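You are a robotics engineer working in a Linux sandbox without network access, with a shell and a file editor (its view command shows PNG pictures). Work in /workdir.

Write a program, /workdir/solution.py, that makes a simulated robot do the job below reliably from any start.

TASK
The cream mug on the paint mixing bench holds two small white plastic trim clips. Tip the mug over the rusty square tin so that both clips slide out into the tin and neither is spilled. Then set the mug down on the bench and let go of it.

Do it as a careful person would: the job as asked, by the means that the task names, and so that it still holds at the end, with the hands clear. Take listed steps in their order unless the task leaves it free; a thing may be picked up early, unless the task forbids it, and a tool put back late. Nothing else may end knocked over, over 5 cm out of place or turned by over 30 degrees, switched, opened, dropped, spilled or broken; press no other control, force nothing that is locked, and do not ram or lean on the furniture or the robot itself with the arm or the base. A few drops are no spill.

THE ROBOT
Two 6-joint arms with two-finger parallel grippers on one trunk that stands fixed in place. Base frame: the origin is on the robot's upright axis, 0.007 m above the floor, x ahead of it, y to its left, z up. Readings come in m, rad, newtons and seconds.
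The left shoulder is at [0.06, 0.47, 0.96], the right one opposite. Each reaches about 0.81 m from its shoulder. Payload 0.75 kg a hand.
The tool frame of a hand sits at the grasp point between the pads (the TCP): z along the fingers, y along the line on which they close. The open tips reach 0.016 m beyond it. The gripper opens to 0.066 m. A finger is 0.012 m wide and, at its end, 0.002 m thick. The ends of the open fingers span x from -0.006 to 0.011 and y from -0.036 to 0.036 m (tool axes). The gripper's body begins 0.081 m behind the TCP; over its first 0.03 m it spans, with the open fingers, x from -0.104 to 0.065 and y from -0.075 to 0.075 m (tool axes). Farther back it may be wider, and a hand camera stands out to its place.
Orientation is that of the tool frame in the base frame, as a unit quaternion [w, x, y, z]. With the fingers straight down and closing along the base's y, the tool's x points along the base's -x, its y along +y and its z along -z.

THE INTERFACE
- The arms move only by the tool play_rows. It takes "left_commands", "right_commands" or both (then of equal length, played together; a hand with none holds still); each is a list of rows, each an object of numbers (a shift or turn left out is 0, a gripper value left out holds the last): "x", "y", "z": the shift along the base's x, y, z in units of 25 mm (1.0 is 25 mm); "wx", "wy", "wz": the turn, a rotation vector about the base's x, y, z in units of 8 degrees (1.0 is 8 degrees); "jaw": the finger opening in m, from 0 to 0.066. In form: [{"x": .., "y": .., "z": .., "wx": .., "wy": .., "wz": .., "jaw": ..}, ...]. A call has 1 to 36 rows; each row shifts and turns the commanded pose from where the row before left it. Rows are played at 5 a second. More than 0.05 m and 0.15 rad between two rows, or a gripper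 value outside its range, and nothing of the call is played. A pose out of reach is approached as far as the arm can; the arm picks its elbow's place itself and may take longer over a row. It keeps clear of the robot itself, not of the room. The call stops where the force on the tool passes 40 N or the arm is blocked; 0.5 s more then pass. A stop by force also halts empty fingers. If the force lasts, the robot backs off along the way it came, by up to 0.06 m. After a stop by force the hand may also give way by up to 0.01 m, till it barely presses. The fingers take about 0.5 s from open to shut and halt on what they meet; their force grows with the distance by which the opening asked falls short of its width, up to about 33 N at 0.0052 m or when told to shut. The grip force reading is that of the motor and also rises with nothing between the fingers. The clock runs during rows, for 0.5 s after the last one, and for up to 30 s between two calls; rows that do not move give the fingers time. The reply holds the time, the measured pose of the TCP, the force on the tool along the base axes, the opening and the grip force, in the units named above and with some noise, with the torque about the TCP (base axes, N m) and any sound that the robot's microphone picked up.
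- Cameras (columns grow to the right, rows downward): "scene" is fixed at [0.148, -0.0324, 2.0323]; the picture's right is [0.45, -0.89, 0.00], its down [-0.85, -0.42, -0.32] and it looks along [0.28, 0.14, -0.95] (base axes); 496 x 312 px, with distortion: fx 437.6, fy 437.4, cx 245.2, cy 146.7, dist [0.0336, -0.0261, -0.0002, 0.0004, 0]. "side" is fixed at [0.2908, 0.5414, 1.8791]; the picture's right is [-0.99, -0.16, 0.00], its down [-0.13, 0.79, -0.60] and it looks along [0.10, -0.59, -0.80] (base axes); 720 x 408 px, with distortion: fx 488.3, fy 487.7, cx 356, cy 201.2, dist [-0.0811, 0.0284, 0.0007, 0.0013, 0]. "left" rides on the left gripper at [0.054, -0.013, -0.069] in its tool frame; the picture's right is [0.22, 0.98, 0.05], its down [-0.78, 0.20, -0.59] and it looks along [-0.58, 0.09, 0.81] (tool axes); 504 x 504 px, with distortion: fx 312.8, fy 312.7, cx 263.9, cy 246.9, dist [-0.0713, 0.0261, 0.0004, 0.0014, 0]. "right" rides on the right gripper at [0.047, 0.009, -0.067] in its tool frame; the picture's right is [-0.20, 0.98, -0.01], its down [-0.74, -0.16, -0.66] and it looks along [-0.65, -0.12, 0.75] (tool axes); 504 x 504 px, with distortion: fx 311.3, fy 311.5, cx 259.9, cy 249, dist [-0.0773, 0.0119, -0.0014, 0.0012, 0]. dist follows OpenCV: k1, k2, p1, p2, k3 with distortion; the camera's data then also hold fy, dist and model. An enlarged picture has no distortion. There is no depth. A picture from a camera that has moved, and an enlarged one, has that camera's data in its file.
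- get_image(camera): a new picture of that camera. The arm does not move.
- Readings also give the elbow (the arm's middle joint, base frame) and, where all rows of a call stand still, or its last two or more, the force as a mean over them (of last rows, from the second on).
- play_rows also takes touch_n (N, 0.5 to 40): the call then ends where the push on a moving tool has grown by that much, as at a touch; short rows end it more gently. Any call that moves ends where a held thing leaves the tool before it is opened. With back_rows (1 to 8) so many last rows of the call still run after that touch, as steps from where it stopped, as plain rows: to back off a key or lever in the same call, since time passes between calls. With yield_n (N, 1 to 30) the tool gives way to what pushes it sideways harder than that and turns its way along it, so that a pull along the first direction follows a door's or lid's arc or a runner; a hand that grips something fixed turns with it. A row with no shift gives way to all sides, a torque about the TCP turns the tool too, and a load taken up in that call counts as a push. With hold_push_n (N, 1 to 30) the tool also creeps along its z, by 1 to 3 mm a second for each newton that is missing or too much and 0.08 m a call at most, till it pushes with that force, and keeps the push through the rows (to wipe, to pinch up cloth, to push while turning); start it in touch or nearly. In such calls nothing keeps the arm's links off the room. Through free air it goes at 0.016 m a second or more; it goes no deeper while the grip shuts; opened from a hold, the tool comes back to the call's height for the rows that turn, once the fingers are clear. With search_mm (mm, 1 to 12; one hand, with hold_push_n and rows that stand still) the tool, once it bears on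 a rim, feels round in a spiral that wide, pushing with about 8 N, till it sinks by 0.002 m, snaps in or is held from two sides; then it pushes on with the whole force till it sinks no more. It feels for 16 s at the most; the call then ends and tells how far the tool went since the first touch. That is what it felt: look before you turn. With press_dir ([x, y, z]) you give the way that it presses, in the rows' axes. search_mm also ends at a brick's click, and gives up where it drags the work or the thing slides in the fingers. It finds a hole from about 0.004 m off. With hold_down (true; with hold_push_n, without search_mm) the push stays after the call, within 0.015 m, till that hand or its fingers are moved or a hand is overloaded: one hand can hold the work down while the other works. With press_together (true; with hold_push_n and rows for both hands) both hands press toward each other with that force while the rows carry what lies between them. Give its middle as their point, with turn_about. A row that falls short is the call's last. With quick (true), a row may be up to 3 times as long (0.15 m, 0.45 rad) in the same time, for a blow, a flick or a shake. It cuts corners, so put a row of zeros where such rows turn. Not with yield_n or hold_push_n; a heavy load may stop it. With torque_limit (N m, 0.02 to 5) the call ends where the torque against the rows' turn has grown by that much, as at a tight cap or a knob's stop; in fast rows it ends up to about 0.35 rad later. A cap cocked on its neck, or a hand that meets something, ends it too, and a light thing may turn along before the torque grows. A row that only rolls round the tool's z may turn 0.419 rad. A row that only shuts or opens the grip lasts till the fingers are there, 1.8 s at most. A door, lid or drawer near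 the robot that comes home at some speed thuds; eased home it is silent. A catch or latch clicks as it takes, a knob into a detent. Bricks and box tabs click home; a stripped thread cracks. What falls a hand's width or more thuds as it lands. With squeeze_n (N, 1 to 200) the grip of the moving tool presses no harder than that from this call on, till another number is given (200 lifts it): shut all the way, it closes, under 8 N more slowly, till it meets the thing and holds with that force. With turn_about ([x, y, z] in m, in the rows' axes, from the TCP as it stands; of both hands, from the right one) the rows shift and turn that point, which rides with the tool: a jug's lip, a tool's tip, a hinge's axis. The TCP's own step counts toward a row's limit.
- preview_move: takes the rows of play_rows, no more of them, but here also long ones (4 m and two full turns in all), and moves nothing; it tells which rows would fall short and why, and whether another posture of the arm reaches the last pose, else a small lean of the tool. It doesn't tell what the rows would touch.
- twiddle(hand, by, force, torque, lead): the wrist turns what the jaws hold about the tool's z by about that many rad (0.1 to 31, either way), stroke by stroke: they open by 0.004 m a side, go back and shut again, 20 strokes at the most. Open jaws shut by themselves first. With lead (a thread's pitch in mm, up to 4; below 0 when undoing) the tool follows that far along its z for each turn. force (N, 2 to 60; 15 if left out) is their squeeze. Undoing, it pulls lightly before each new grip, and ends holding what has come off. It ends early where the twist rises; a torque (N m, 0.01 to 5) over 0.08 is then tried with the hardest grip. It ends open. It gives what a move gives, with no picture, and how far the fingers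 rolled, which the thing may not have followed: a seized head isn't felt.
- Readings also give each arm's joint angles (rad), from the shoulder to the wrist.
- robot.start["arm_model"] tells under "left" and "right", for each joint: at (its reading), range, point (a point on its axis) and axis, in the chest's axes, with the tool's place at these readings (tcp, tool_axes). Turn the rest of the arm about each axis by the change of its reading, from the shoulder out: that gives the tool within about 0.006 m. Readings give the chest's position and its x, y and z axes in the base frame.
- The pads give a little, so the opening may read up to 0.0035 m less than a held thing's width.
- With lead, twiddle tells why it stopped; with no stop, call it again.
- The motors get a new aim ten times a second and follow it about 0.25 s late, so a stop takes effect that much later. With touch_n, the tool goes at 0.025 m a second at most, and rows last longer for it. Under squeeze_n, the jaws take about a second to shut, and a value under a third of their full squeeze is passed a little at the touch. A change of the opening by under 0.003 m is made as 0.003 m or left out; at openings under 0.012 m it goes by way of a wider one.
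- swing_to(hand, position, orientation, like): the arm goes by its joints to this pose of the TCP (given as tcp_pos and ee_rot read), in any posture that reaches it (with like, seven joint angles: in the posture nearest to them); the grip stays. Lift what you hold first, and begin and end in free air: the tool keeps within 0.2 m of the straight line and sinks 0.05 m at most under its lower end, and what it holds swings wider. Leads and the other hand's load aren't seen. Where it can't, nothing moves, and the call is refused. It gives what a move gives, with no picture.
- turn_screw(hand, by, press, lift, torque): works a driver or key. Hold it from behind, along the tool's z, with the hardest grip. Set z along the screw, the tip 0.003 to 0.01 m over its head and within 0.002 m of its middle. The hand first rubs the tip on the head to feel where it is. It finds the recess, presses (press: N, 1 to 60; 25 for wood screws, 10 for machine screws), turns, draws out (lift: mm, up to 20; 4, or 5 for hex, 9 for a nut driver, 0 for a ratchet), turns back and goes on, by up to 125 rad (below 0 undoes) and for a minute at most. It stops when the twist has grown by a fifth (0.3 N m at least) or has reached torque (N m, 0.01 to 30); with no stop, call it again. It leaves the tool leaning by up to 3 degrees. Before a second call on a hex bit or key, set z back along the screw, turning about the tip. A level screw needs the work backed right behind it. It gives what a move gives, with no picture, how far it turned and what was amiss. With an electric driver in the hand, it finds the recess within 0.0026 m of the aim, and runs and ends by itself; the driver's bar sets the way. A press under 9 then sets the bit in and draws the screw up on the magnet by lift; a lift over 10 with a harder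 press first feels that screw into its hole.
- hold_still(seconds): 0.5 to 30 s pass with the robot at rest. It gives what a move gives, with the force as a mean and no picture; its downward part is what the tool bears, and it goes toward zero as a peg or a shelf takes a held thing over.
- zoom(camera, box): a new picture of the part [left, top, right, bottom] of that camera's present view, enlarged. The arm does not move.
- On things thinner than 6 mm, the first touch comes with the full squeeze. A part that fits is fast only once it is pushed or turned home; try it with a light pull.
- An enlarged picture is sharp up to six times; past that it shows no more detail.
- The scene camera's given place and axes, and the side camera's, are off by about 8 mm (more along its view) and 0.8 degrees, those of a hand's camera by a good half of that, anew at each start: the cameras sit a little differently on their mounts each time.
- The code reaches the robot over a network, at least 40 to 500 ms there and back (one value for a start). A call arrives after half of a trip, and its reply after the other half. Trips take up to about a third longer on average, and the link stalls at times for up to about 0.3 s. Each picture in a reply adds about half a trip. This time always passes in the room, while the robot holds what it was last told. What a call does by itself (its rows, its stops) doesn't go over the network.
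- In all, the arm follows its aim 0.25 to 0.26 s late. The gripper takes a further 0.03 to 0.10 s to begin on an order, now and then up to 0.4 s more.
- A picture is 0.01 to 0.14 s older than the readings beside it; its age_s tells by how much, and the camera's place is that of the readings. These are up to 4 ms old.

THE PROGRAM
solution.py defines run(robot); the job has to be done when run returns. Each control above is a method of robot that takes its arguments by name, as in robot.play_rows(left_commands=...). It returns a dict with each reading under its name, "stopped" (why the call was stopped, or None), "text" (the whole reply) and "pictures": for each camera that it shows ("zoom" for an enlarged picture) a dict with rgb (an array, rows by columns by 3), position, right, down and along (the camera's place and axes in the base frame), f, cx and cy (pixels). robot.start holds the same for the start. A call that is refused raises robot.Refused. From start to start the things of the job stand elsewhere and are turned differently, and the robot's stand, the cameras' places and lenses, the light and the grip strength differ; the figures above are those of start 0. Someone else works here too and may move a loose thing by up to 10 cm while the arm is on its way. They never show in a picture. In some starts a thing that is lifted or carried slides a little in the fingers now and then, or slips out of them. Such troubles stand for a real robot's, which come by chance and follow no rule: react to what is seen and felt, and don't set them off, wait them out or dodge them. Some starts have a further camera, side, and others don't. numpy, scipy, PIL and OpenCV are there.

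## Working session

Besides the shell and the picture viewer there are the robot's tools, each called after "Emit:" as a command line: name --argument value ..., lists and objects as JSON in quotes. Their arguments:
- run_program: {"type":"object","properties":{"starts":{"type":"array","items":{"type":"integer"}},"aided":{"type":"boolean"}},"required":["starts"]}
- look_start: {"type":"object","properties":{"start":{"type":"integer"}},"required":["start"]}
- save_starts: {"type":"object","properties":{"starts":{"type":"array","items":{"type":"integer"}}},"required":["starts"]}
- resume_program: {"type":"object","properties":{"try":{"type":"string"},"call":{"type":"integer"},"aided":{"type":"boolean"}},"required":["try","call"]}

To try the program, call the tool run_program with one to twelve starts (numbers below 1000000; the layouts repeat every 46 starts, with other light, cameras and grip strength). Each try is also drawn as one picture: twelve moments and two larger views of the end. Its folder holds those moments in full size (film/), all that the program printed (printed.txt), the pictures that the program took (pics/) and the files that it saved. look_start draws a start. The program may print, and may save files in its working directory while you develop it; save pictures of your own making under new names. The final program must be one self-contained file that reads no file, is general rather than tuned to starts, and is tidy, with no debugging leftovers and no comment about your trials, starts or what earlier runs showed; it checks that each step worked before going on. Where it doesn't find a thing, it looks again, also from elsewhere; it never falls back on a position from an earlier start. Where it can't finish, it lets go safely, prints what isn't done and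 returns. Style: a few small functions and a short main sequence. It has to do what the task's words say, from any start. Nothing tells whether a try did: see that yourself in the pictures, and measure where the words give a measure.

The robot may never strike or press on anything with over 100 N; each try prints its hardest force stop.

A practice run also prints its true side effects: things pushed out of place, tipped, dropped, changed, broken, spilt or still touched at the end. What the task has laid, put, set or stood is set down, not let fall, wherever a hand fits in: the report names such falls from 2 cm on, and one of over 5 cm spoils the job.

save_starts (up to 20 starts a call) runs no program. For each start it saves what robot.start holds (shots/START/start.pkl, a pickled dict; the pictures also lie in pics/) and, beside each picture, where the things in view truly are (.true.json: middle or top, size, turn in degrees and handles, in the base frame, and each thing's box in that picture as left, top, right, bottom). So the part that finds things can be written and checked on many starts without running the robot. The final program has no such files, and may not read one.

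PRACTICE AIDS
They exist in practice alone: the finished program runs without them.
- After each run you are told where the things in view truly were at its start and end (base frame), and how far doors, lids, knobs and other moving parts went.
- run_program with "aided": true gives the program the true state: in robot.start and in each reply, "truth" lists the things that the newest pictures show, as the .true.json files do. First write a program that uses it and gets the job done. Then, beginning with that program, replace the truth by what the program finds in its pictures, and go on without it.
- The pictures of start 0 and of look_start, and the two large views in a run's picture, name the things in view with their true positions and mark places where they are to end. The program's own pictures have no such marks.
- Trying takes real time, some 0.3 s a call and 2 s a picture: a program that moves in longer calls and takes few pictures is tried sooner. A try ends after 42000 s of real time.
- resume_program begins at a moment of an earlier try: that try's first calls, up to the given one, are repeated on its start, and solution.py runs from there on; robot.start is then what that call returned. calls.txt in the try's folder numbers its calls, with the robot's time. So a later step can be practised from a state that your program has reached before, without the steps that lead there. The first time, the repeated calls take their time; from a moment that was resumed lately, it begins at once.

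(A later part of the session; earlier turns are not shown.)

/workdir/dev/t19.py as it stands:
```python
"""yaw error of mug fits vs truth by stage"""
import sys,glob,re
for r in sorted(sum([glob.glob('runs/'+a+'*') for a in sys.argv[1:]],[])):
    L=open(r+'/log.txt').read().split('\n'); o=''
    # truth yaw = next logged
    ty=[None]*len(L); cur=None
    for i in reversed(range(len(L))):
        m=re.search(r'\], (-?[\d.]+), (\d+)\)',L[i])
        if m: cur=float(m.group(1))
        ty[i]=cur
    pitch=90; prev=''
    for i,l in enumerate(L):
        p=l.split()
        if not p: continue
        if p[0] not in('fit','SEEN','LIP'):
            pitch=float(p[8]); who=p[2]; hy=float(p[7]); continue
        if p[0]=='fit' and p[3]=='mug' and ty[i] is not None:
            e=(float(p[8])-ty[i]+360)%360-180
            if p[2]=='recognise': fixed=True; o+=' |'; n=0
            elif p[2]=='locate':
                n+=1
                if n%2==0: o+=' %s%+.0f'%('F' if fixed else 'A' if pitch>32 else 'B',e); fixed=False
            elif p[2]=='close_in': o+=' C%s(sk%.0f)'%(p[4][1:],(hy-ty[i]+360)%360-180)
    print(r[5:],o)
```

```bash
cd /workdir && python3 dev/g.py 025; python3 dev/t19.py 025
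```

```text
025_start101  <.57> rGRIP9.0/23 aim[.57 T1/14 w7.0] <.48> cameras cam[.48 T17/13 w65.9] <.57> {T98 5,2,29} {T114 -20,2,28} !! {T129 -30,3,36} {T143 -39,-5,46} <.57> lan[.60 T8/10 w7.0] t8 t4 <.55> 
     OK / 
025_start103  <.41> rGRIP9.0/33 aim[.62 T6/5 w6.5] <.43> cameras cam[.49 T11/5 w66.0] <.51> {T101 9,-2,30} {T116 -19,2,34} !! {T131 -26,4,40} {T145 -32,-4,53} <.41> lan[.57 T10/8 w6.5] t4 t1 <.45> 
     OK / 
025_start104  <.16> <.45> lGRIP9.3/26 aim[.44 T10/12 w7.0] <.41> cameras cam[.24 T10/10 w66.0] aim[.41 T9/11 w6.9] <.43> cameras cam[.25 T18/11 w66.0] {T106 9,1,33} !! {T121 -19,1,30} {T136 -28,-2,36} {T151 -35,9,49} <.39> lan[.45 T11/11 w6.7] t6 t4 <.42> 
     OK / 
025_start106  <.23> <.48> rGRIP9.2/27 aim[.56 T13/10 w7.0] <.46> cameras cam[.48 T7/10 w65.9] <.54> {T103 -1,-6,34} !! {T119 -27,-6,35} {T134 -33,-1,42} {T149 -43,-12,56} <.38> lan[.52 T15/12 w7.0] t3 <.49> 
     OK / 
025_start108  <.48> rGRIP9.3/26 aim[.48 T10/22 w7.2] <.46> cameras cam[.22 T8/22 w66.0] {T96 34,-6,48} ! {T114 6,-7,47} ! {T129 -18,-11,43} {T144 -26,-10,49} {T157 -35,-20,64} STOP(land:force) <.49> lan[.53 T14/25 w4.1] t5 t3 <.48> 
     OK / 
025_start110  <.50> rGRIP9.2/27 aim[.53 T13/5 w6.5] <.39> cameras cam[.45 T5/4 w65.9] <.63> {T100 11,-8,34} {T115 -13,-6,32} !! {T130 -25,-3,40} {T144 -33,-12,53} <.49> lan[.58 T2/8 w6.3] t14 t14 t12 t8 <.49> 
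     OK / 
025_start111  <.33> lGRIP9.6/33 shift_mug <.36> <.35> lGRIP9.6/32 aim[.35 T16/19 w7.7] <.41> cameras cam[.54 T18/19 w66.0] <.52> {T103 12,-0,43} ! {T117 -12,-2,40} ! {T132 -23,-3,41} {T147 -30,7,58} <.33> lan[.36 T12/13 w7.4] t4 <.35> 
     OK / 
025_start16  <.39> rGRIP9.2/27 aim[.50 T7/7 w6.7] <.41> cameras cam[.50 T13/7 w66.1] <.56> {T100 6,-1,29} {T115 -20,-0,32} !! {T131 -31,-0,39} {T145 -37,-8,49} STOP(land:force) <.40> lan[.53 T8/8 w6.4] t9 t4 <.39> 
     OK / 
025_start92  <.40> rGRIP10.2/20 shift_mug <.43> <.44> lGRIP9.5/20 aim[.49 T3/4 w7.1] <.41> cameras cam[.60 T6/4 w66.0] <.49> {T106 2,7,45} ! {T122 -24,3,47} ! {T136 -33,5,53} {T150 -40,10,65} <.40> lan[.52 T5/5 w7.1] t9 t4 <.45> 
     OK / 
025_start94  <.45> lGRIP9.5/32 shift_mug <.45> <.37> lGRIP9.7/31 aim[.47 T5/5 w7.3] <.44> cameras cam[.33 T6/5 w66.0] <.15> {T106 4,4,35} ! ! {T119 -18,12,35} {T135 -31,15,49} {T149 -35,14,56} <.39> lan[.43 T6/7 w7.0] t3 <.45> cameras <.35> <.54> 
     OK / 
025_start95  <.46> rGRIP9.9/26 shift_mug <.49> <.50> rGRIP9.4/26 aim[.60 T7/7 w6.9] <.43> cameras cam[.48 T11/7 w66.0] <.52> {T102 4,-1,30} {T117 -21,0,26} !! {T133 -30,-3,32} {T147 -39,-7,57} <.47> lan[.60 T11/6 w6.9] t4 <.46> 
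     OK / 
025_start97  <.45> rGRIP8.8/18 aim[.45 T10/12 w7.7] <.45> cameras cam[.61 T11/12 w66.1] <.60> aim[.50 T8/9 w7.7] <.47> cameras cam[.50 T11/8 w66.1] <.54> {T101 8,-7,32} {T117 -20,-7,32} ! {T131 -28,-6,36} {T146 -36,-15,51} pou[.41 T150/146 w7.3] aim[.44 T12/8 w7.3] <.44> cameras cam[.49 T16/8 w66.1] <.59> aim[.43 T10/7 w7.3] <.43> cameras cam[.49 T8/7 w66.1] <.57> {T100 7,-3,37} {T115 -16,-4,31} {T130 -25,-2,38} {T159 -37,-7,68} pou[.41 T161/160 w7.3] <.44> lan[.50 T6/7 w7.3] t6 t3 <.45> 
     OK / 
025_start101  | F-1 A-2 B-2 B-2 C.49(sk75)
025_start103  | F-1 A-1 A-1 B-1 B-1 C.45(sk67)
025_start104  | F-0 A-1 A-0 B-0 C.47(sk-68)
025_start106  | F+0 A+6 A+7 B+7 B+7 C.55(sk74)
025_start108  | F+0 A+3 B+3 C.58(sk71)
025_start110  | F-0 A-3 A-2 B-2 C.51(sk68)
025_start111  | F+0 A-2 A-2 B-2 C.59(sk-1) | F+0 A+4 B+4 B+4 C.50(sk-71)
025_start16  | F+1 A+2 B+2 C.60(sk69)
025_start92  | F+0 A-2 A-3 B-3 C.61(sk-2) | F-2 A+3 B+3 C.59(sk-66)
025_start94  | F-1 A-2 B-2 C.47(sk-13) | F-1 A-4 B-4 C.62(sk-64) | F-1 | | F-2 | F-12
025_start95  | F+0 A+1 A+1 B+1 C.49(sk0) | F+0 A+2 A+2 B+2 C.44(sk71)
025_start97  | F-1 A+1 A+2 B+2 B+2 C.51(sk78)
```

```bash
cd /workdir && wc -l dev/main.py dev/dbg.py && sed -n 1,480p dev/main.py
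```

```text
  946 dev/main.py
   52 dev/dbg.py
  998 total
"""Tip the two trim clips out of the cream mug into the rusty tin, then set the mug down.

Poses are 4 x 4 matrices. The frame of the mug and that of the tin sit in the middle of the foot
with z up; the mug's handle is on its -x side. A hand's frame sits at the TCP with x along the
fingers, y along their closing line and the hand camera on its -z side.
"""
from collections import namedtuple
from contextlib import suppress
from itertools import islice, product
from operator import itemgetter

import cv2
import numpy as np
from numpy.linalg import inv, norm
from scipy.interpolate import CubicSpline
from scipy.spatial.transform import Rotation

UP = np.array([0.0, 0.0, 1.0])
MUG_RADIUS, MUG_HEIGHT = 0.039, 0.095
TIN_HALF, TIN_HEIGHT = 0.062, 0.125
CUP_RADIUS = 0.045
SEARCH_LEVEL = 0.88     # level on which pictures are searched; the hand camera measures the bench
CARRY_HEIGHT = 0.255    # of the handle over the bench: the mug clears the tin however it hangs
POUR_HEIGHT = 0.13      # of the handle over the tin's rim: the tipped mug's lip clears the rim
GRIP_PITCH = 22         # dip of the fingers as they take the handle
CARRY_PITCH = -5        # and as they carry the mug, which then cannot slide off them
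LANDING_PITCH = 18      # and as they set it down: the least that keeps the hand off the bench
HOOK_SKEWS = (62, 69, 76, 83, 90)   # angles between fingers and handle: one finger through the loop
PINCH_SKEWS = (0, -12, 12)          # and one finger on each side of it
EASY_STRETCH = 0.88     # share of an arm's length up to which it moves well
SAG = 11                # angle by which the mug's weight turns it in the fingers
OPEN, AJAR = 0.066, 0.024
CLIPS = 2
ATTEMPTS = 9
READY, HIGH, ABOVE, BEFORE, CLOSE, ENTERING, AT_HANDLE = range(7)     # stages of a hand's way to the mug
BLURS = np.array([0.6, 1.5, 3, 6, 12])


class Trouble(Exception):
    """A step did not work."""


# ---------------------------------------------------------------- geometry

def frame(position=(0, 0, 0), yaw=0.0, pitch=0.0, roll=0.0):
    """A pose whose x axis has the heading yaw and dips by pitch (degrees)."""
    pose = np.eye(4)
    pose[:3, :3] = Rotation.from_euler("ZYX", [yaw, pitch, roll], degrees=True).as_matrix()
    pose[:3, 3] = position
    return pose


def place(poses, points):
    return points @ np.swapaxes(poses[..., :3, :3], -1, -2) + poses[..., None, :3, 3]


def unit(vectors):
    return vectors / (norm(vectors, axis=-1, keepdims=True) + 1e-12)


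def heading(vector):
    return np.degrees(np.arctan2(vector[1], vector[0]))


def gap(start, goal):
    """Shift (m) and turn (rotation vector, degrees) that lead from one pose to another."""
    turn = Rotation.from_matrix(goal[:3, :3] @ start[:3, :3].T).as_rotvec(degrees=True)
    return goal[:3, 3] - start[:3, 3], turn


def near(one, other, metres, degrees=360):
    shift, turn = gap(one, other)
    return norm(shift) < metres and norm(turn) < degrees


def raised(pose, height):
    return frame(height * UP) @ pose


def tilt(pose):
    return np.degrees(np.arccos(min(pose[2, 2], 1)))


def crossing(lines):
    """The point that best suits points which may be off along their lines of sight: (misfit, point)."""
    points = [point for point, _ in lines]
    weights = [np.eye(3) - 0.9 * np.outer(ray, ray) for _, ray in lines]
    best = inv(sum(weights)) @ sum(weight @ point for weight, point in zip(weights, points))
    return np.sqrt(sum(miss @ weight @ miss for weight, miss in zip(weights, points - best))), best


def along(poses, count=7):
    """Poses on the straight ways from each given pose to the next."""
    shares = np.linspace(0, 1, count)[:, None]
    parts = np.repeat(np.array(poses[:-1])[:, None], count, 1)
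    for part, goal in zip(parts, poses[1:]):
        shift, turn = gap(part[0], goal)
        part[:, :3, :3] = Rotation.from_rotvec(shares * turn, degrees=True).as_matrix() @ part[:, :3, :3]
        part[:, :3, 3] += shares * shift
    return parts.reshape(-1, 4, 4)


# ---------------------------------------------------------------- shapes

def arc(centre, radius, first, last, count):
    return centre + radius * np.exp(1j * np.radians(np.linspace(first, last, count)))


def ring(radius, height, count=24):
    circle = arc(0, radius, 0, 360, count + 1)[1:]
    return np.c_[circle.real, circle.imag, np.full(count, height)]


def sweep(path, profile):
    """Grid of points and normals of a profile drawn along a level path (both complex)."""
    outward = -1j * np.gradient(path)
    flat = path[:, None] + (outward / abs(outward))[:, None] * profile.real
    points = np.dstack(np.broadcast_arrays(flat.real, flat.imag, profile.imag))
    return np.dstack([points, unit(np.cross(*np.gradient(points, axis=(0, 1))))])


def outline(surfaces, inside, eye):
    """Evenly spread points, with tangents, of the outline that surfaces show to an eye."""
    found = []
    for grid in surfaces:
        for rows in grid, grid.swapaxes(0, 1):
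            facing = ((rows[..., :3] - eye) * rows[..., 3:]).sum(-1)
            i, j = np.nonzero(facing[:-1] * facing[1:] < 0)
            share = facing[i, j] / (facing[i, j] - facing[i + 1, j])
            found.append(rows[i, j] + share[:, None] * (rows[i + 1, j] - rows[i, j]))
    points, normals = np.hsplit(np.vstack(found), 2)
    rays = unit(eye - points)
    keep = np.unique(rays * norm(eye - 0.05 * UP) // 0.004, axis=0, return_index=True)[1]
    keep = keep[~inside(points[keep] + np.arange(0, 0.12, 0.004)[:, None, None] * rays[keep]).any(0)]
    return points[keep], np.cross(normals, rays)[keep]


HANDLE = CubicSpline(range(9), [38.5 + 18j, 51 + 23j, 61 + 32j, 68.5 + 46j, 71.5 + 58.5j,
                                68.5 + 70j, 62 + 79j, 52 + 82j, 40 + 78j])(np.linspace(1, 7, 24)) / 1000
MUG_WALL = np.r_[arc(-3.3 + 5.2j, 2.2, -100, -10, 4), np.linspace(-1.1 + 12j, 90j, 20),
                 arc(-2.3 + 92.7j, 2.3, 0, 200, 6)] / 1000
HANDLE_SECTION = arc(0, 0.0054, 1, 361, 13) - arc(0, 0.0014, -1, -361, 13)
MUG_SURFACES = [sweep(arc(0, MUG_RADIUS, 0, 360, 49), MUG_WALL),
                sweep(HANDLE, HANDLE_SECTION)[..., [0, 2, 1, 3, 5, 4]] * [-1, 1, 1, -1, 1, 1]]
TIN_PLAN = np.outer([1, 1j, -1, -1j], np.r_[np.linspace(60 - 54j, 60 + 54j, 20), arc(57 + 57j, 3, 0, 90, 3)])
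TIN_SURFACES = [sweep(TIN_PLAN.ravel() / 1000, profile / 1000) for profile in
                (np.r_[arc(-1 + 2j, 2, -100, 0, 4), np.linspace(5j, 118j, 16)], arc(123j, 2, -60, 240, 8))]
CUP_WALL = np.r_[arc(-12 + 2j, 2, -100, -10, 4), np.linspace(-9.5 + 8j, -1 + 104j, 20), arc(-1 + 109j, 1, -30, 200, 6)]
CUP_SURFACES = [sweep(arc(0, CUP_RADIUS, 0, 360, 49), CUP_WALL / 1000)]
HANDLE_BAR, LOOP = (-0.0695, 0, 0.058), (-0.049, 0, 0.059)
MUG_HULL = np.r_[ring(MUG_RADIUS, MUG_HEIGHT), ring(MUG_RADIUS, 0), [HANDLE_BAR]]
HAND_HULL = np.array([(x, side * y, z) for side in (-1, 1) for x, y, z in (
    (0, 42, 0), (-40, 60, 0), (-81, 75, -20), (-81, 75, 20), (-125, 75, -20), (-81, 25, 104), (-70, 30, -65),
    (-180, 45, -30), (-240, 45, -30))]) / 1000


def in_mug(points):
    x, y, z = np.moveaxis(points, -1, 0)
    inside = (np.hypot(x, y) < MUG_RADIUS - 0.0025) & (abs(z - MUG_HEIGHT / 2) < MUG_HEIGHT / 2 - 0.004)
    near = (abs(y) < 0.004) & (x < -MUG_RADIUS)
    inside[near] = abs((1j * z - x)[near, None] - HANDLE).min(1) < 0.003
    return inside


def in_tin(points):
    return (abs(points - TIN_HEIGHT / 2 * UP) < TIN_HALF - 0.004).all(-1)


def in_cup(points):
    x, y, z = np.moveaxis(points, -1, 0)
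    return (np.hypot(x, y) < 0.032 + 0.08 * z) & (abs(z - 0.055) < 0.051)


def finger_corners(opening):
    """Corners of both fingers' outlines as the hand camera sees them, in the hand's frame."""
    one = np.array([[-35, 5, 20.7], [16.7, 0, 2.3], [16.7, 0, -7.6], [16.7, 2.2, -7.6], [-15, 15.7, -14]]) / 1000
    one[:, 1] += opening / 2
    return one[::-1] * [1, -1, 1], one


def finger_outline(opening):
    lines = [np.linspace(a, b, int(norm(b - a) / 0.0016))[1:-1] for corners in finger_corners(opening)
             for a, b in zip(corners, corners[1:]) if norm(b - a) > 0.008]
    return np.vstack(lines), unit(np.vstack([np.gradient(line, axis=0) for line in lines]))


# tone: a picture that is higher on the thing than round it; colour: one that is 1 on it and 0 elsewhere
Thing = namedtuple("Thing", "name radius height least_score outline tone colour")
MUG = Thing("mug", MUG_RADIUS, MUG_HEIGHT, 0.38, lambda eye: outline(MUG_SURFACES, in_mug, eye),
            lambda view: view.pale_warmth(), lambda view: view.cream())
TIN = Thing("tin", TIN_HALF, TIN_HEIGHT, 0.25, lambda eye: outline(TIN_SURFACES, in_tin, eye),
            lambda view: -view.light / 3, lambda view: view.rust())


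# ---------------------------------------------------------------- pictures

def sample(image, pixels):
    pixels = np.atleast_2d(pixels).astype(np.complex64)
    return cv2.remap(image, pixels.real.copy(), pixels.imag.copy(), cv2.INTER_LINEAR)


def slope(image):
    return (cv2.Scharr(image, -1, 1, 0) + 1j * cv2.Scharr(image, -1, 0, 1)) / 32


def level_grid(near, far, right, left, step):
    return np.mgrid[near:far:step, right:left:step, 0:1].reshape(3, -1).T + SEARCH_LEVEL * UP


class View:
    """One picture with its camera. Places in it are complex: column + i row."""

    def __init__(self, picture):
        self.picture = picture
        self.pose = np.eye(4)
        self.pose[:3] = np.column_stack([picture[key] for key in ("right", "down", "along", "position")])
        rgb = np.asarray(picture["rgb"], np.float32)
        red, green, blue = np.moveaxis(np.log(cv2.GaussianBlur(rgb, (0, 0), 1.1) + 12), 2, 0)
        self.warm, self.red = red - blue, red - green
        self.light = np.log(cv2.GaussianBlur(rgb.mean(2), (0, 0), 0.8) + 25)
        self.free = np.ones_like(self.light)

    def pixels(self, points):
        lens = self.picture
        k1, k2, p1, p2, k3 = lens.get("dist", np.zeros(5))
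        local = (points - self.pose[:3, 3]) @ self.pose[:3, :3]
        flat = (local[..., 0] + 1j * local[..., 1]) / np.maximum(local[..., 2], 0.005)
        r2 = np.minimum(abs(flat) ** 2, 2)
        flat = flat * (1 + r2 * (k1 + r2 * (k2 + r2 * k3)) + 2 * (p2 * flat.real + p1 * flat.imag))
        flat = flat + r2 * complex(p2, p1)
        return lens["cx"] + lens["f"] * flat.real + 1j * (lens["cy"] + lens.get("fy", lens["f"]) * flat.imag)

    def region(self, corners):
        """Mask of the convex body that has these corners."""
        pixels = self.pixels(corners)
        polygon = cv2.convexHull(np.c_[pixels.real, pixels.imag].astype(np.int32))
        return cv2.fillPoly(np.zeros_like(self.light), [polygon], 1)

    def hide(self, corners):
        self.free *= 1 - cv2.dilate(self.region(corners), np.ones((9, 9)))

    def hide_fingers(self, hand, opening):
        for corners in finger_corners(opening):
            corners[[0, -1]] += 0.5 * (corners[[0, -1]] - corners[[1, -2]])
            self.hide(place(hand, corners))

    def eye_in(self, pose):
        return (inv(pose) @ self.pose)[:3, 3]

    def scale(self, point):
        """Pixels to the metre at a point."""
        return self.picture["f"] / norm(point - self.pose[:3, 3])

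    def pale_warmth(self):
        return self.warm + self.light / 10 - 4 * np.maximum(self.red - np.median(self.red) - 0.13, 0)

    def against_bench(self):
        """Warmth, redness and lightness, each less that of the bench's grey."""
        grey = self.free * (abs(self.warm) < 0.4)
        bench = self.pixels(level_grid(0.35, 0.75, -0.35, 0.35, 0.02))
        values = sample(np.dstack([self.warm, self.red, self.light, grey]), bench)[0]
        values = values[values[:, 3] >= values[:, 3].max() - 0.01]
        warm, red, light, _ = np.median(values[values[:, 2] >= np.percentile(values[:, 2], 30)], 0)
        return self.warm - warm, self.red - red, self.light - light

    def cream(self):
        warm, red, _ = self.against_bench()
        return np.clip(warm / 0.06 - 0.3, 0, 1) * (warm < 0.35) * (red < np.minimum(0.02 + warm / 2, 0.13))

    def rust(self):
        warm, red, light = self.against_bench()
        brown = np.clip(warm / 0.2, 0, 1) * (red > 0.35 * warm) * (red < 0.1 + 0.7 * warm) * (light < 0)
        return 0.7 * brown + 0.3 * np.clip(-light / 0.4, 0, 1)

    def bare(self):
        """Mask of what looks like the bench's top or a red stain on it."""
        warm, red, light = self.against_bench()
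        return np.float32(((abs(warm) < 0.15) | (red > 0.8 * abs(warm))) & (light > -0.9))

    def edges(self, tone):
        """Ever more blurred maps of the edges' directions and of the way in which the tone rises."""
        def crest(field, floor):
            return self.free * field / (cv2.dilate(abs(field), np.ones((3, 3))) + floor ** 2)

        rise = slope(tone)
        lines = crest(slope(self.light) ** 2 + slope(2.5 * self.warm) ** 2, 0.02)
        steps = crest(rise * abs(rise), 0.012)
        maps = np.dstack([0.65 * lines.real, 0.65 * lines.imag, 0.35 * steps.real, 0.35 * steps.imag])
        return [cv2.GaussianBlur(maps, (0, 0), blur) * np.float32(np.hypot(1, blur)) for blur in BLURS]

    def agreement(self, edges, poses, points, tangents):
        """For each pose, how well each point of an outline lies on an edge."""
        pixels = self.pixels(place(poses, points))
        inward = 1j * (self.pixels(place(poses, points + 1e-4 * tangents)) - pixels)
        inward /= abs(inward) + 1e-12
        wanted = np.stack([(inward ** 2).real, (inward ** 2).imag, inward.real, inward.imag], -1)
        return (sample(edges, pixels) * wanted).sum(-1)

    def score(self, edges, poses, points, tangents):
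        """For each pose, how well the part of an outline that is in sight lies on edges."""
        in_sight = sample(self.free, self.pixels(place(poses, points))).sum(1)
        return self.agreement(edges, poses, points, tangents).sum(1) / np.maximum(in_sight, len(points) / 3)


def search(view, edges, shape, guess, spread, pivot, seed, rounds):
    """One narrowing random search for the pose at which an outline follows the edges: (score, pose)."""
    def posed(steps):
        change = np.tile(np.eye(4), (len(steps), 1, 1))
        change[:, :3, :3] = Rotation.from_rotvec(steps[:, 3:] * spread[3:], degrees=True).as_matrix()
        change[:, :3, 3] = steps[:, :3] * spread[:3] / 1000 @ guess[:3, :3] + pivot - change[:, :3, :3] @ pivot
        return guess @ change

    random = np.random.default_rng(seed)
    mean, scatter = np.zeros(6), np.eye(6)
    for count in [600] * 2 + [200] * rounds:
        steps = np.vstack([mean, random.multivariate_normal(mean, scatter, count)])
        poses = posed(steps)
        points, tangents = shape(view.eye_in(poses[0]))
        if len(points) < 10:
            return 0.0, guess
        stray = np.median(view.pixels(place(poses[:30], points)).std(0))
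        scores = view.agreement(edges[abs(BLURS - stray / 4).argmin()], poses, points, tangents).mean(1)
        best = steps[np.argsort(0.003 * (steps ** 2).sum(1) - scores)[:20]]
        scatter = 0.35 * scatter + 0.65 * (best - mean).T @ (best - mean) / len(best)
        mean = best.mean(0)
    poses = posed(mean[None])
    return view.score(edges[0], poses, points, tangents)[0], poses[0]


def fit(view, thing, guesses, spread, pivot=(0, 0, 0.06), rounds=18):
    """Best (score, pose) of a thing near the guesses. spread: mm along the base's axes, degrees about its own."""
    edges = view.edges(thing.tone(view))
    return max((search(view, edges, thing.outline, guess, np.array(spread), pivot, seed, rounds)
                for seed, guess in enumerate(guesses)), key=itemgetter(0))


def scan(view, thing, guess):
    """The guess, shifted across the line of sight to where the thing's outline follows the edges best."""
    ray = unit(gap(view.pose, guess)[0])
    across = unit(np.cross(ray, view.pose[:3, 0]))
    shifts = np.mgrid[-0.11:0.11:0.002, -0.11:0.11:0.002].reshape(2, -1).T @ [across, np.cross(ray, across)]
    poses = np.tile(guess, (len(shifts), 1, 1))
    poses[:, :3, 3] += shifts
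    scores = view.score(view.edges(thing.tone(view))[1], poses, *thing.outline(view.eye_in(guess)))
    return poses[np.argmax(scores - np.interp(norm(shifts, axis=1), (0.02, 0.05), (0, 0.07)))]


def turn_to_handle(view, mug, turn):
    """Turn the mug about its axis till the handle follows edges that the body leaves over: (score, pose)."""
    body = view.pixels(place(mug, outline(MUG_SURFACES[:1], in_mug, view.eye_in(mug))[0]))
    edges = view.edges(MUG.tone(view))[1]

    def score(pose):
        points, tangents = outline(MUG_SURFACES[1:], in_mug, view.eye_in(pose))
        if len(points) == 0:
            return 0.0
        apart = abs(view.pixels(place(pose, points))[:, None] - body).min(1) > 0.003 * view.scale(mug[:3, 3])
        return np.where(apart, view.agreement(edges, pose, points, tangents), 0.15).sum() / max(len(points), 25)

    best = max((mug @ frame(yaw=yaw) for yaw in range(-turn, turn + 1)), key=score)
    return score(best), best


def locate(view, thing, guess, spread, turn=180):
    """The pose of a standing thing near a guess, turned by up to this angle, or None if it is not there."""
    score, pose = fit(view, thing, [guess @ frame(yaw=share * turn / 6) for share in (0, 0, -1, 1)], spread)
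    if thing is MUG:
        score, pose = turn_to_handle(view, pose, turn)
        if score > 0.22:
            score, pose = fit(view, thing, [pose], np.minimum(spread, 2))
    return pose if score > thing.least_score else None


def likely_places(view, thing):
    """Places on the bench at which a picture shows a patch of the thing's colour and size."""
    spots, colour = level_grid(0.2, 0.86, -0.5, 0.6, 0.01), np.float32(thing.colour(view) * view.free)

    def share(width, height):
        around = ring(width * thing.radius, height * thing.height, 12)
        return sample(colour, view.pixels(spots[:, None] + around)).mean(1)

    merit = (share(0.8, 1) + share(0.4, 0.7) + share(0.8, 0.3)) / 3 - 0.7 * share(2, 0.5)
    for _ in range(2):
        best = merit.argmax()
        if merit[best] > 0.3:
            yield spots[best]
        merit[norm(spots - spots[best], axis=1) < 2 * thing.radius] = 0


# ---------------------------------------------------------------- the robot

class Arm:
    """One arm with its gripper and hand camera."""

    def __init__(self, robot, side):
        self.robot, self.side, self.reply = robot, side, robot.start
        self.sense = 1 if side == "right" else -1
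        self.home = self.pose
        self.mount = inv(self.pose) @ View(robot.start["pictures"][side]).pose
        self.slide = None       # degrees by which a hooked mug has slid round in the fingers
        self.thuds = 0
        model = robot.start["arm_model"][side]
        joints = np.array([model["point"][1], model["point"][3], model["point"][5], model["tcp"]])
        self.shoulder = joints[0] + robot.start["chest position"]
        self.lengths = norm(np.diff(joints, axis=0), axis=1)
        self.ready = frame(self.shoulder, 30 * self.sense) @ frame((0.42, 0, 0.18), pitch=-3)

    @property
    def pose(self):
        tool = frame(self.reply[self.side + "_tcp_pos"])
        tool[:3, :3] = Rotation.from_quat(np.roll(self.reply[self.side + "_ee_rot"], -1)).as_matrix()
        return tool @ frame(pitch=-90)

    @property
    def opening(self):
        return self.reply[self.side + "_gripper_width"]

    @property
    def mug(self):
        return self.pose @ inv(self.seat(self.slide))

    def seat(self, slide):
        """The hand's pose in the frame of a mug that it has hooked, and whose handle has rolled on the pads."""
        grip = np.add(HANDLE_BAR, (0, 0.017 * self.sense, -0.02 * np.radians(slide)))
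        return frame(grip, 92 * self.sense, roll=-slide * self.sense)

    def note_slide(self, sightings):
        """Take the slide from poses in which the hooked mug was seen."""
        if sightings:
            _, across, up = self.pose[:3, :3].T @ np.mean(sightings, 0)[:3, 2]
            self.slide = heading((up, -across * self.sense))

    def wrist(self, poses):
        """The way from the shoulder to the wrist."""
        return poses[..., :3, 3] - self.lengths[2] * poses[..., :3, 0] - self.shoulder

    def drawn_in(self, pose):
        """The pose, shifted level toward the shoulder as far as it takes to reach it with ease."""
        x, y, z = self.wrist(pose)
        easy = np.sqrt((EASY_STRETCH * self.lengths[:2].sum()) ** 2 - z ** 2)
        return frame(np.array([x, y, 0]) * min(easy / np.hypot(x, y) - 1, 0)) @ pose

    def effort(self, poses, nods):
        """How far beyond an easy stretch a way through these poses takes the arm; infinite if it cannot follow.

        The wrist must not wind up, and has to stay bent upward within the range nods: near straight it would spin.
        """
        upper, fore, _ = self.lengths
        poses = along(poses)
        x, y, z = self.wrist(poses).T
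        span = norm([x, y, z], axis=0)
        bend = np.arccos(np.clip((span ** 2 + fore ** 2 - upper ** 2) / (2 * span * fore), -1, 1))
        forearm = Rotation.from_euler("ZY", np.c_[np.arctan2(y, x), bend - np.arcsin(z / span)])
        twist, nod, roll = (forearm.inv() * Rotation.from_matrix(poses[:, :3, :3])).as_euler("XYX", True).T
        winding = abs(np.unwrap(np.mod([twist, roll], 360) - 180, period=360)).max()
        if winding > 160 or nod.min() < nods[0] or nod.max() > nods[1] or span.min() < 0.18:
            return np.inf
        stretch = span.max() / (upper + fore)
        return np.interp(stretch, (EASY_STRETCH, 0.925, 0.99, 1), (0, 0.045, 0.3, 9)) + 0.2 / nod.min()

    def swing(self, goal, nod):
        """Go through free air to a pose, with the wrist bent up (nod -1) or down (1)."""
        tool = Rotation.from_matrix((goal @ frame(pitch=90))[:3, :3])
        like = np.array(self.robot.start[self.side + "_joint angles"]) * [1, 1, 1, 1, 0, nod, 0]
        self.reply = self.robot.swing_to(hand=self.side, position=goal[:3, 3].tolist(),
                                         orientation=np.roll(tool.as_quat(), 1).tolist(), like=like.tolist())

    def play(self, rows):
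        """Play rows and tell whether they ran to their end."""
        for first in range(0, len(rows), 36):
            self.reply = self.robot.play_rows(**{self.side + "_commands": rows[first:first + 36]})
            self.thuds += self.reply["text"].count("thud")
            if self.slide is not None and self.opening < 0.002:
                self.slide = None
                raise Trouble("the mug is not in the fingers")
            if self.reply["stopped"]:
                return False
        return True

    def shift(self, shift, turn=np.zeros(3), pace=1.0):
```

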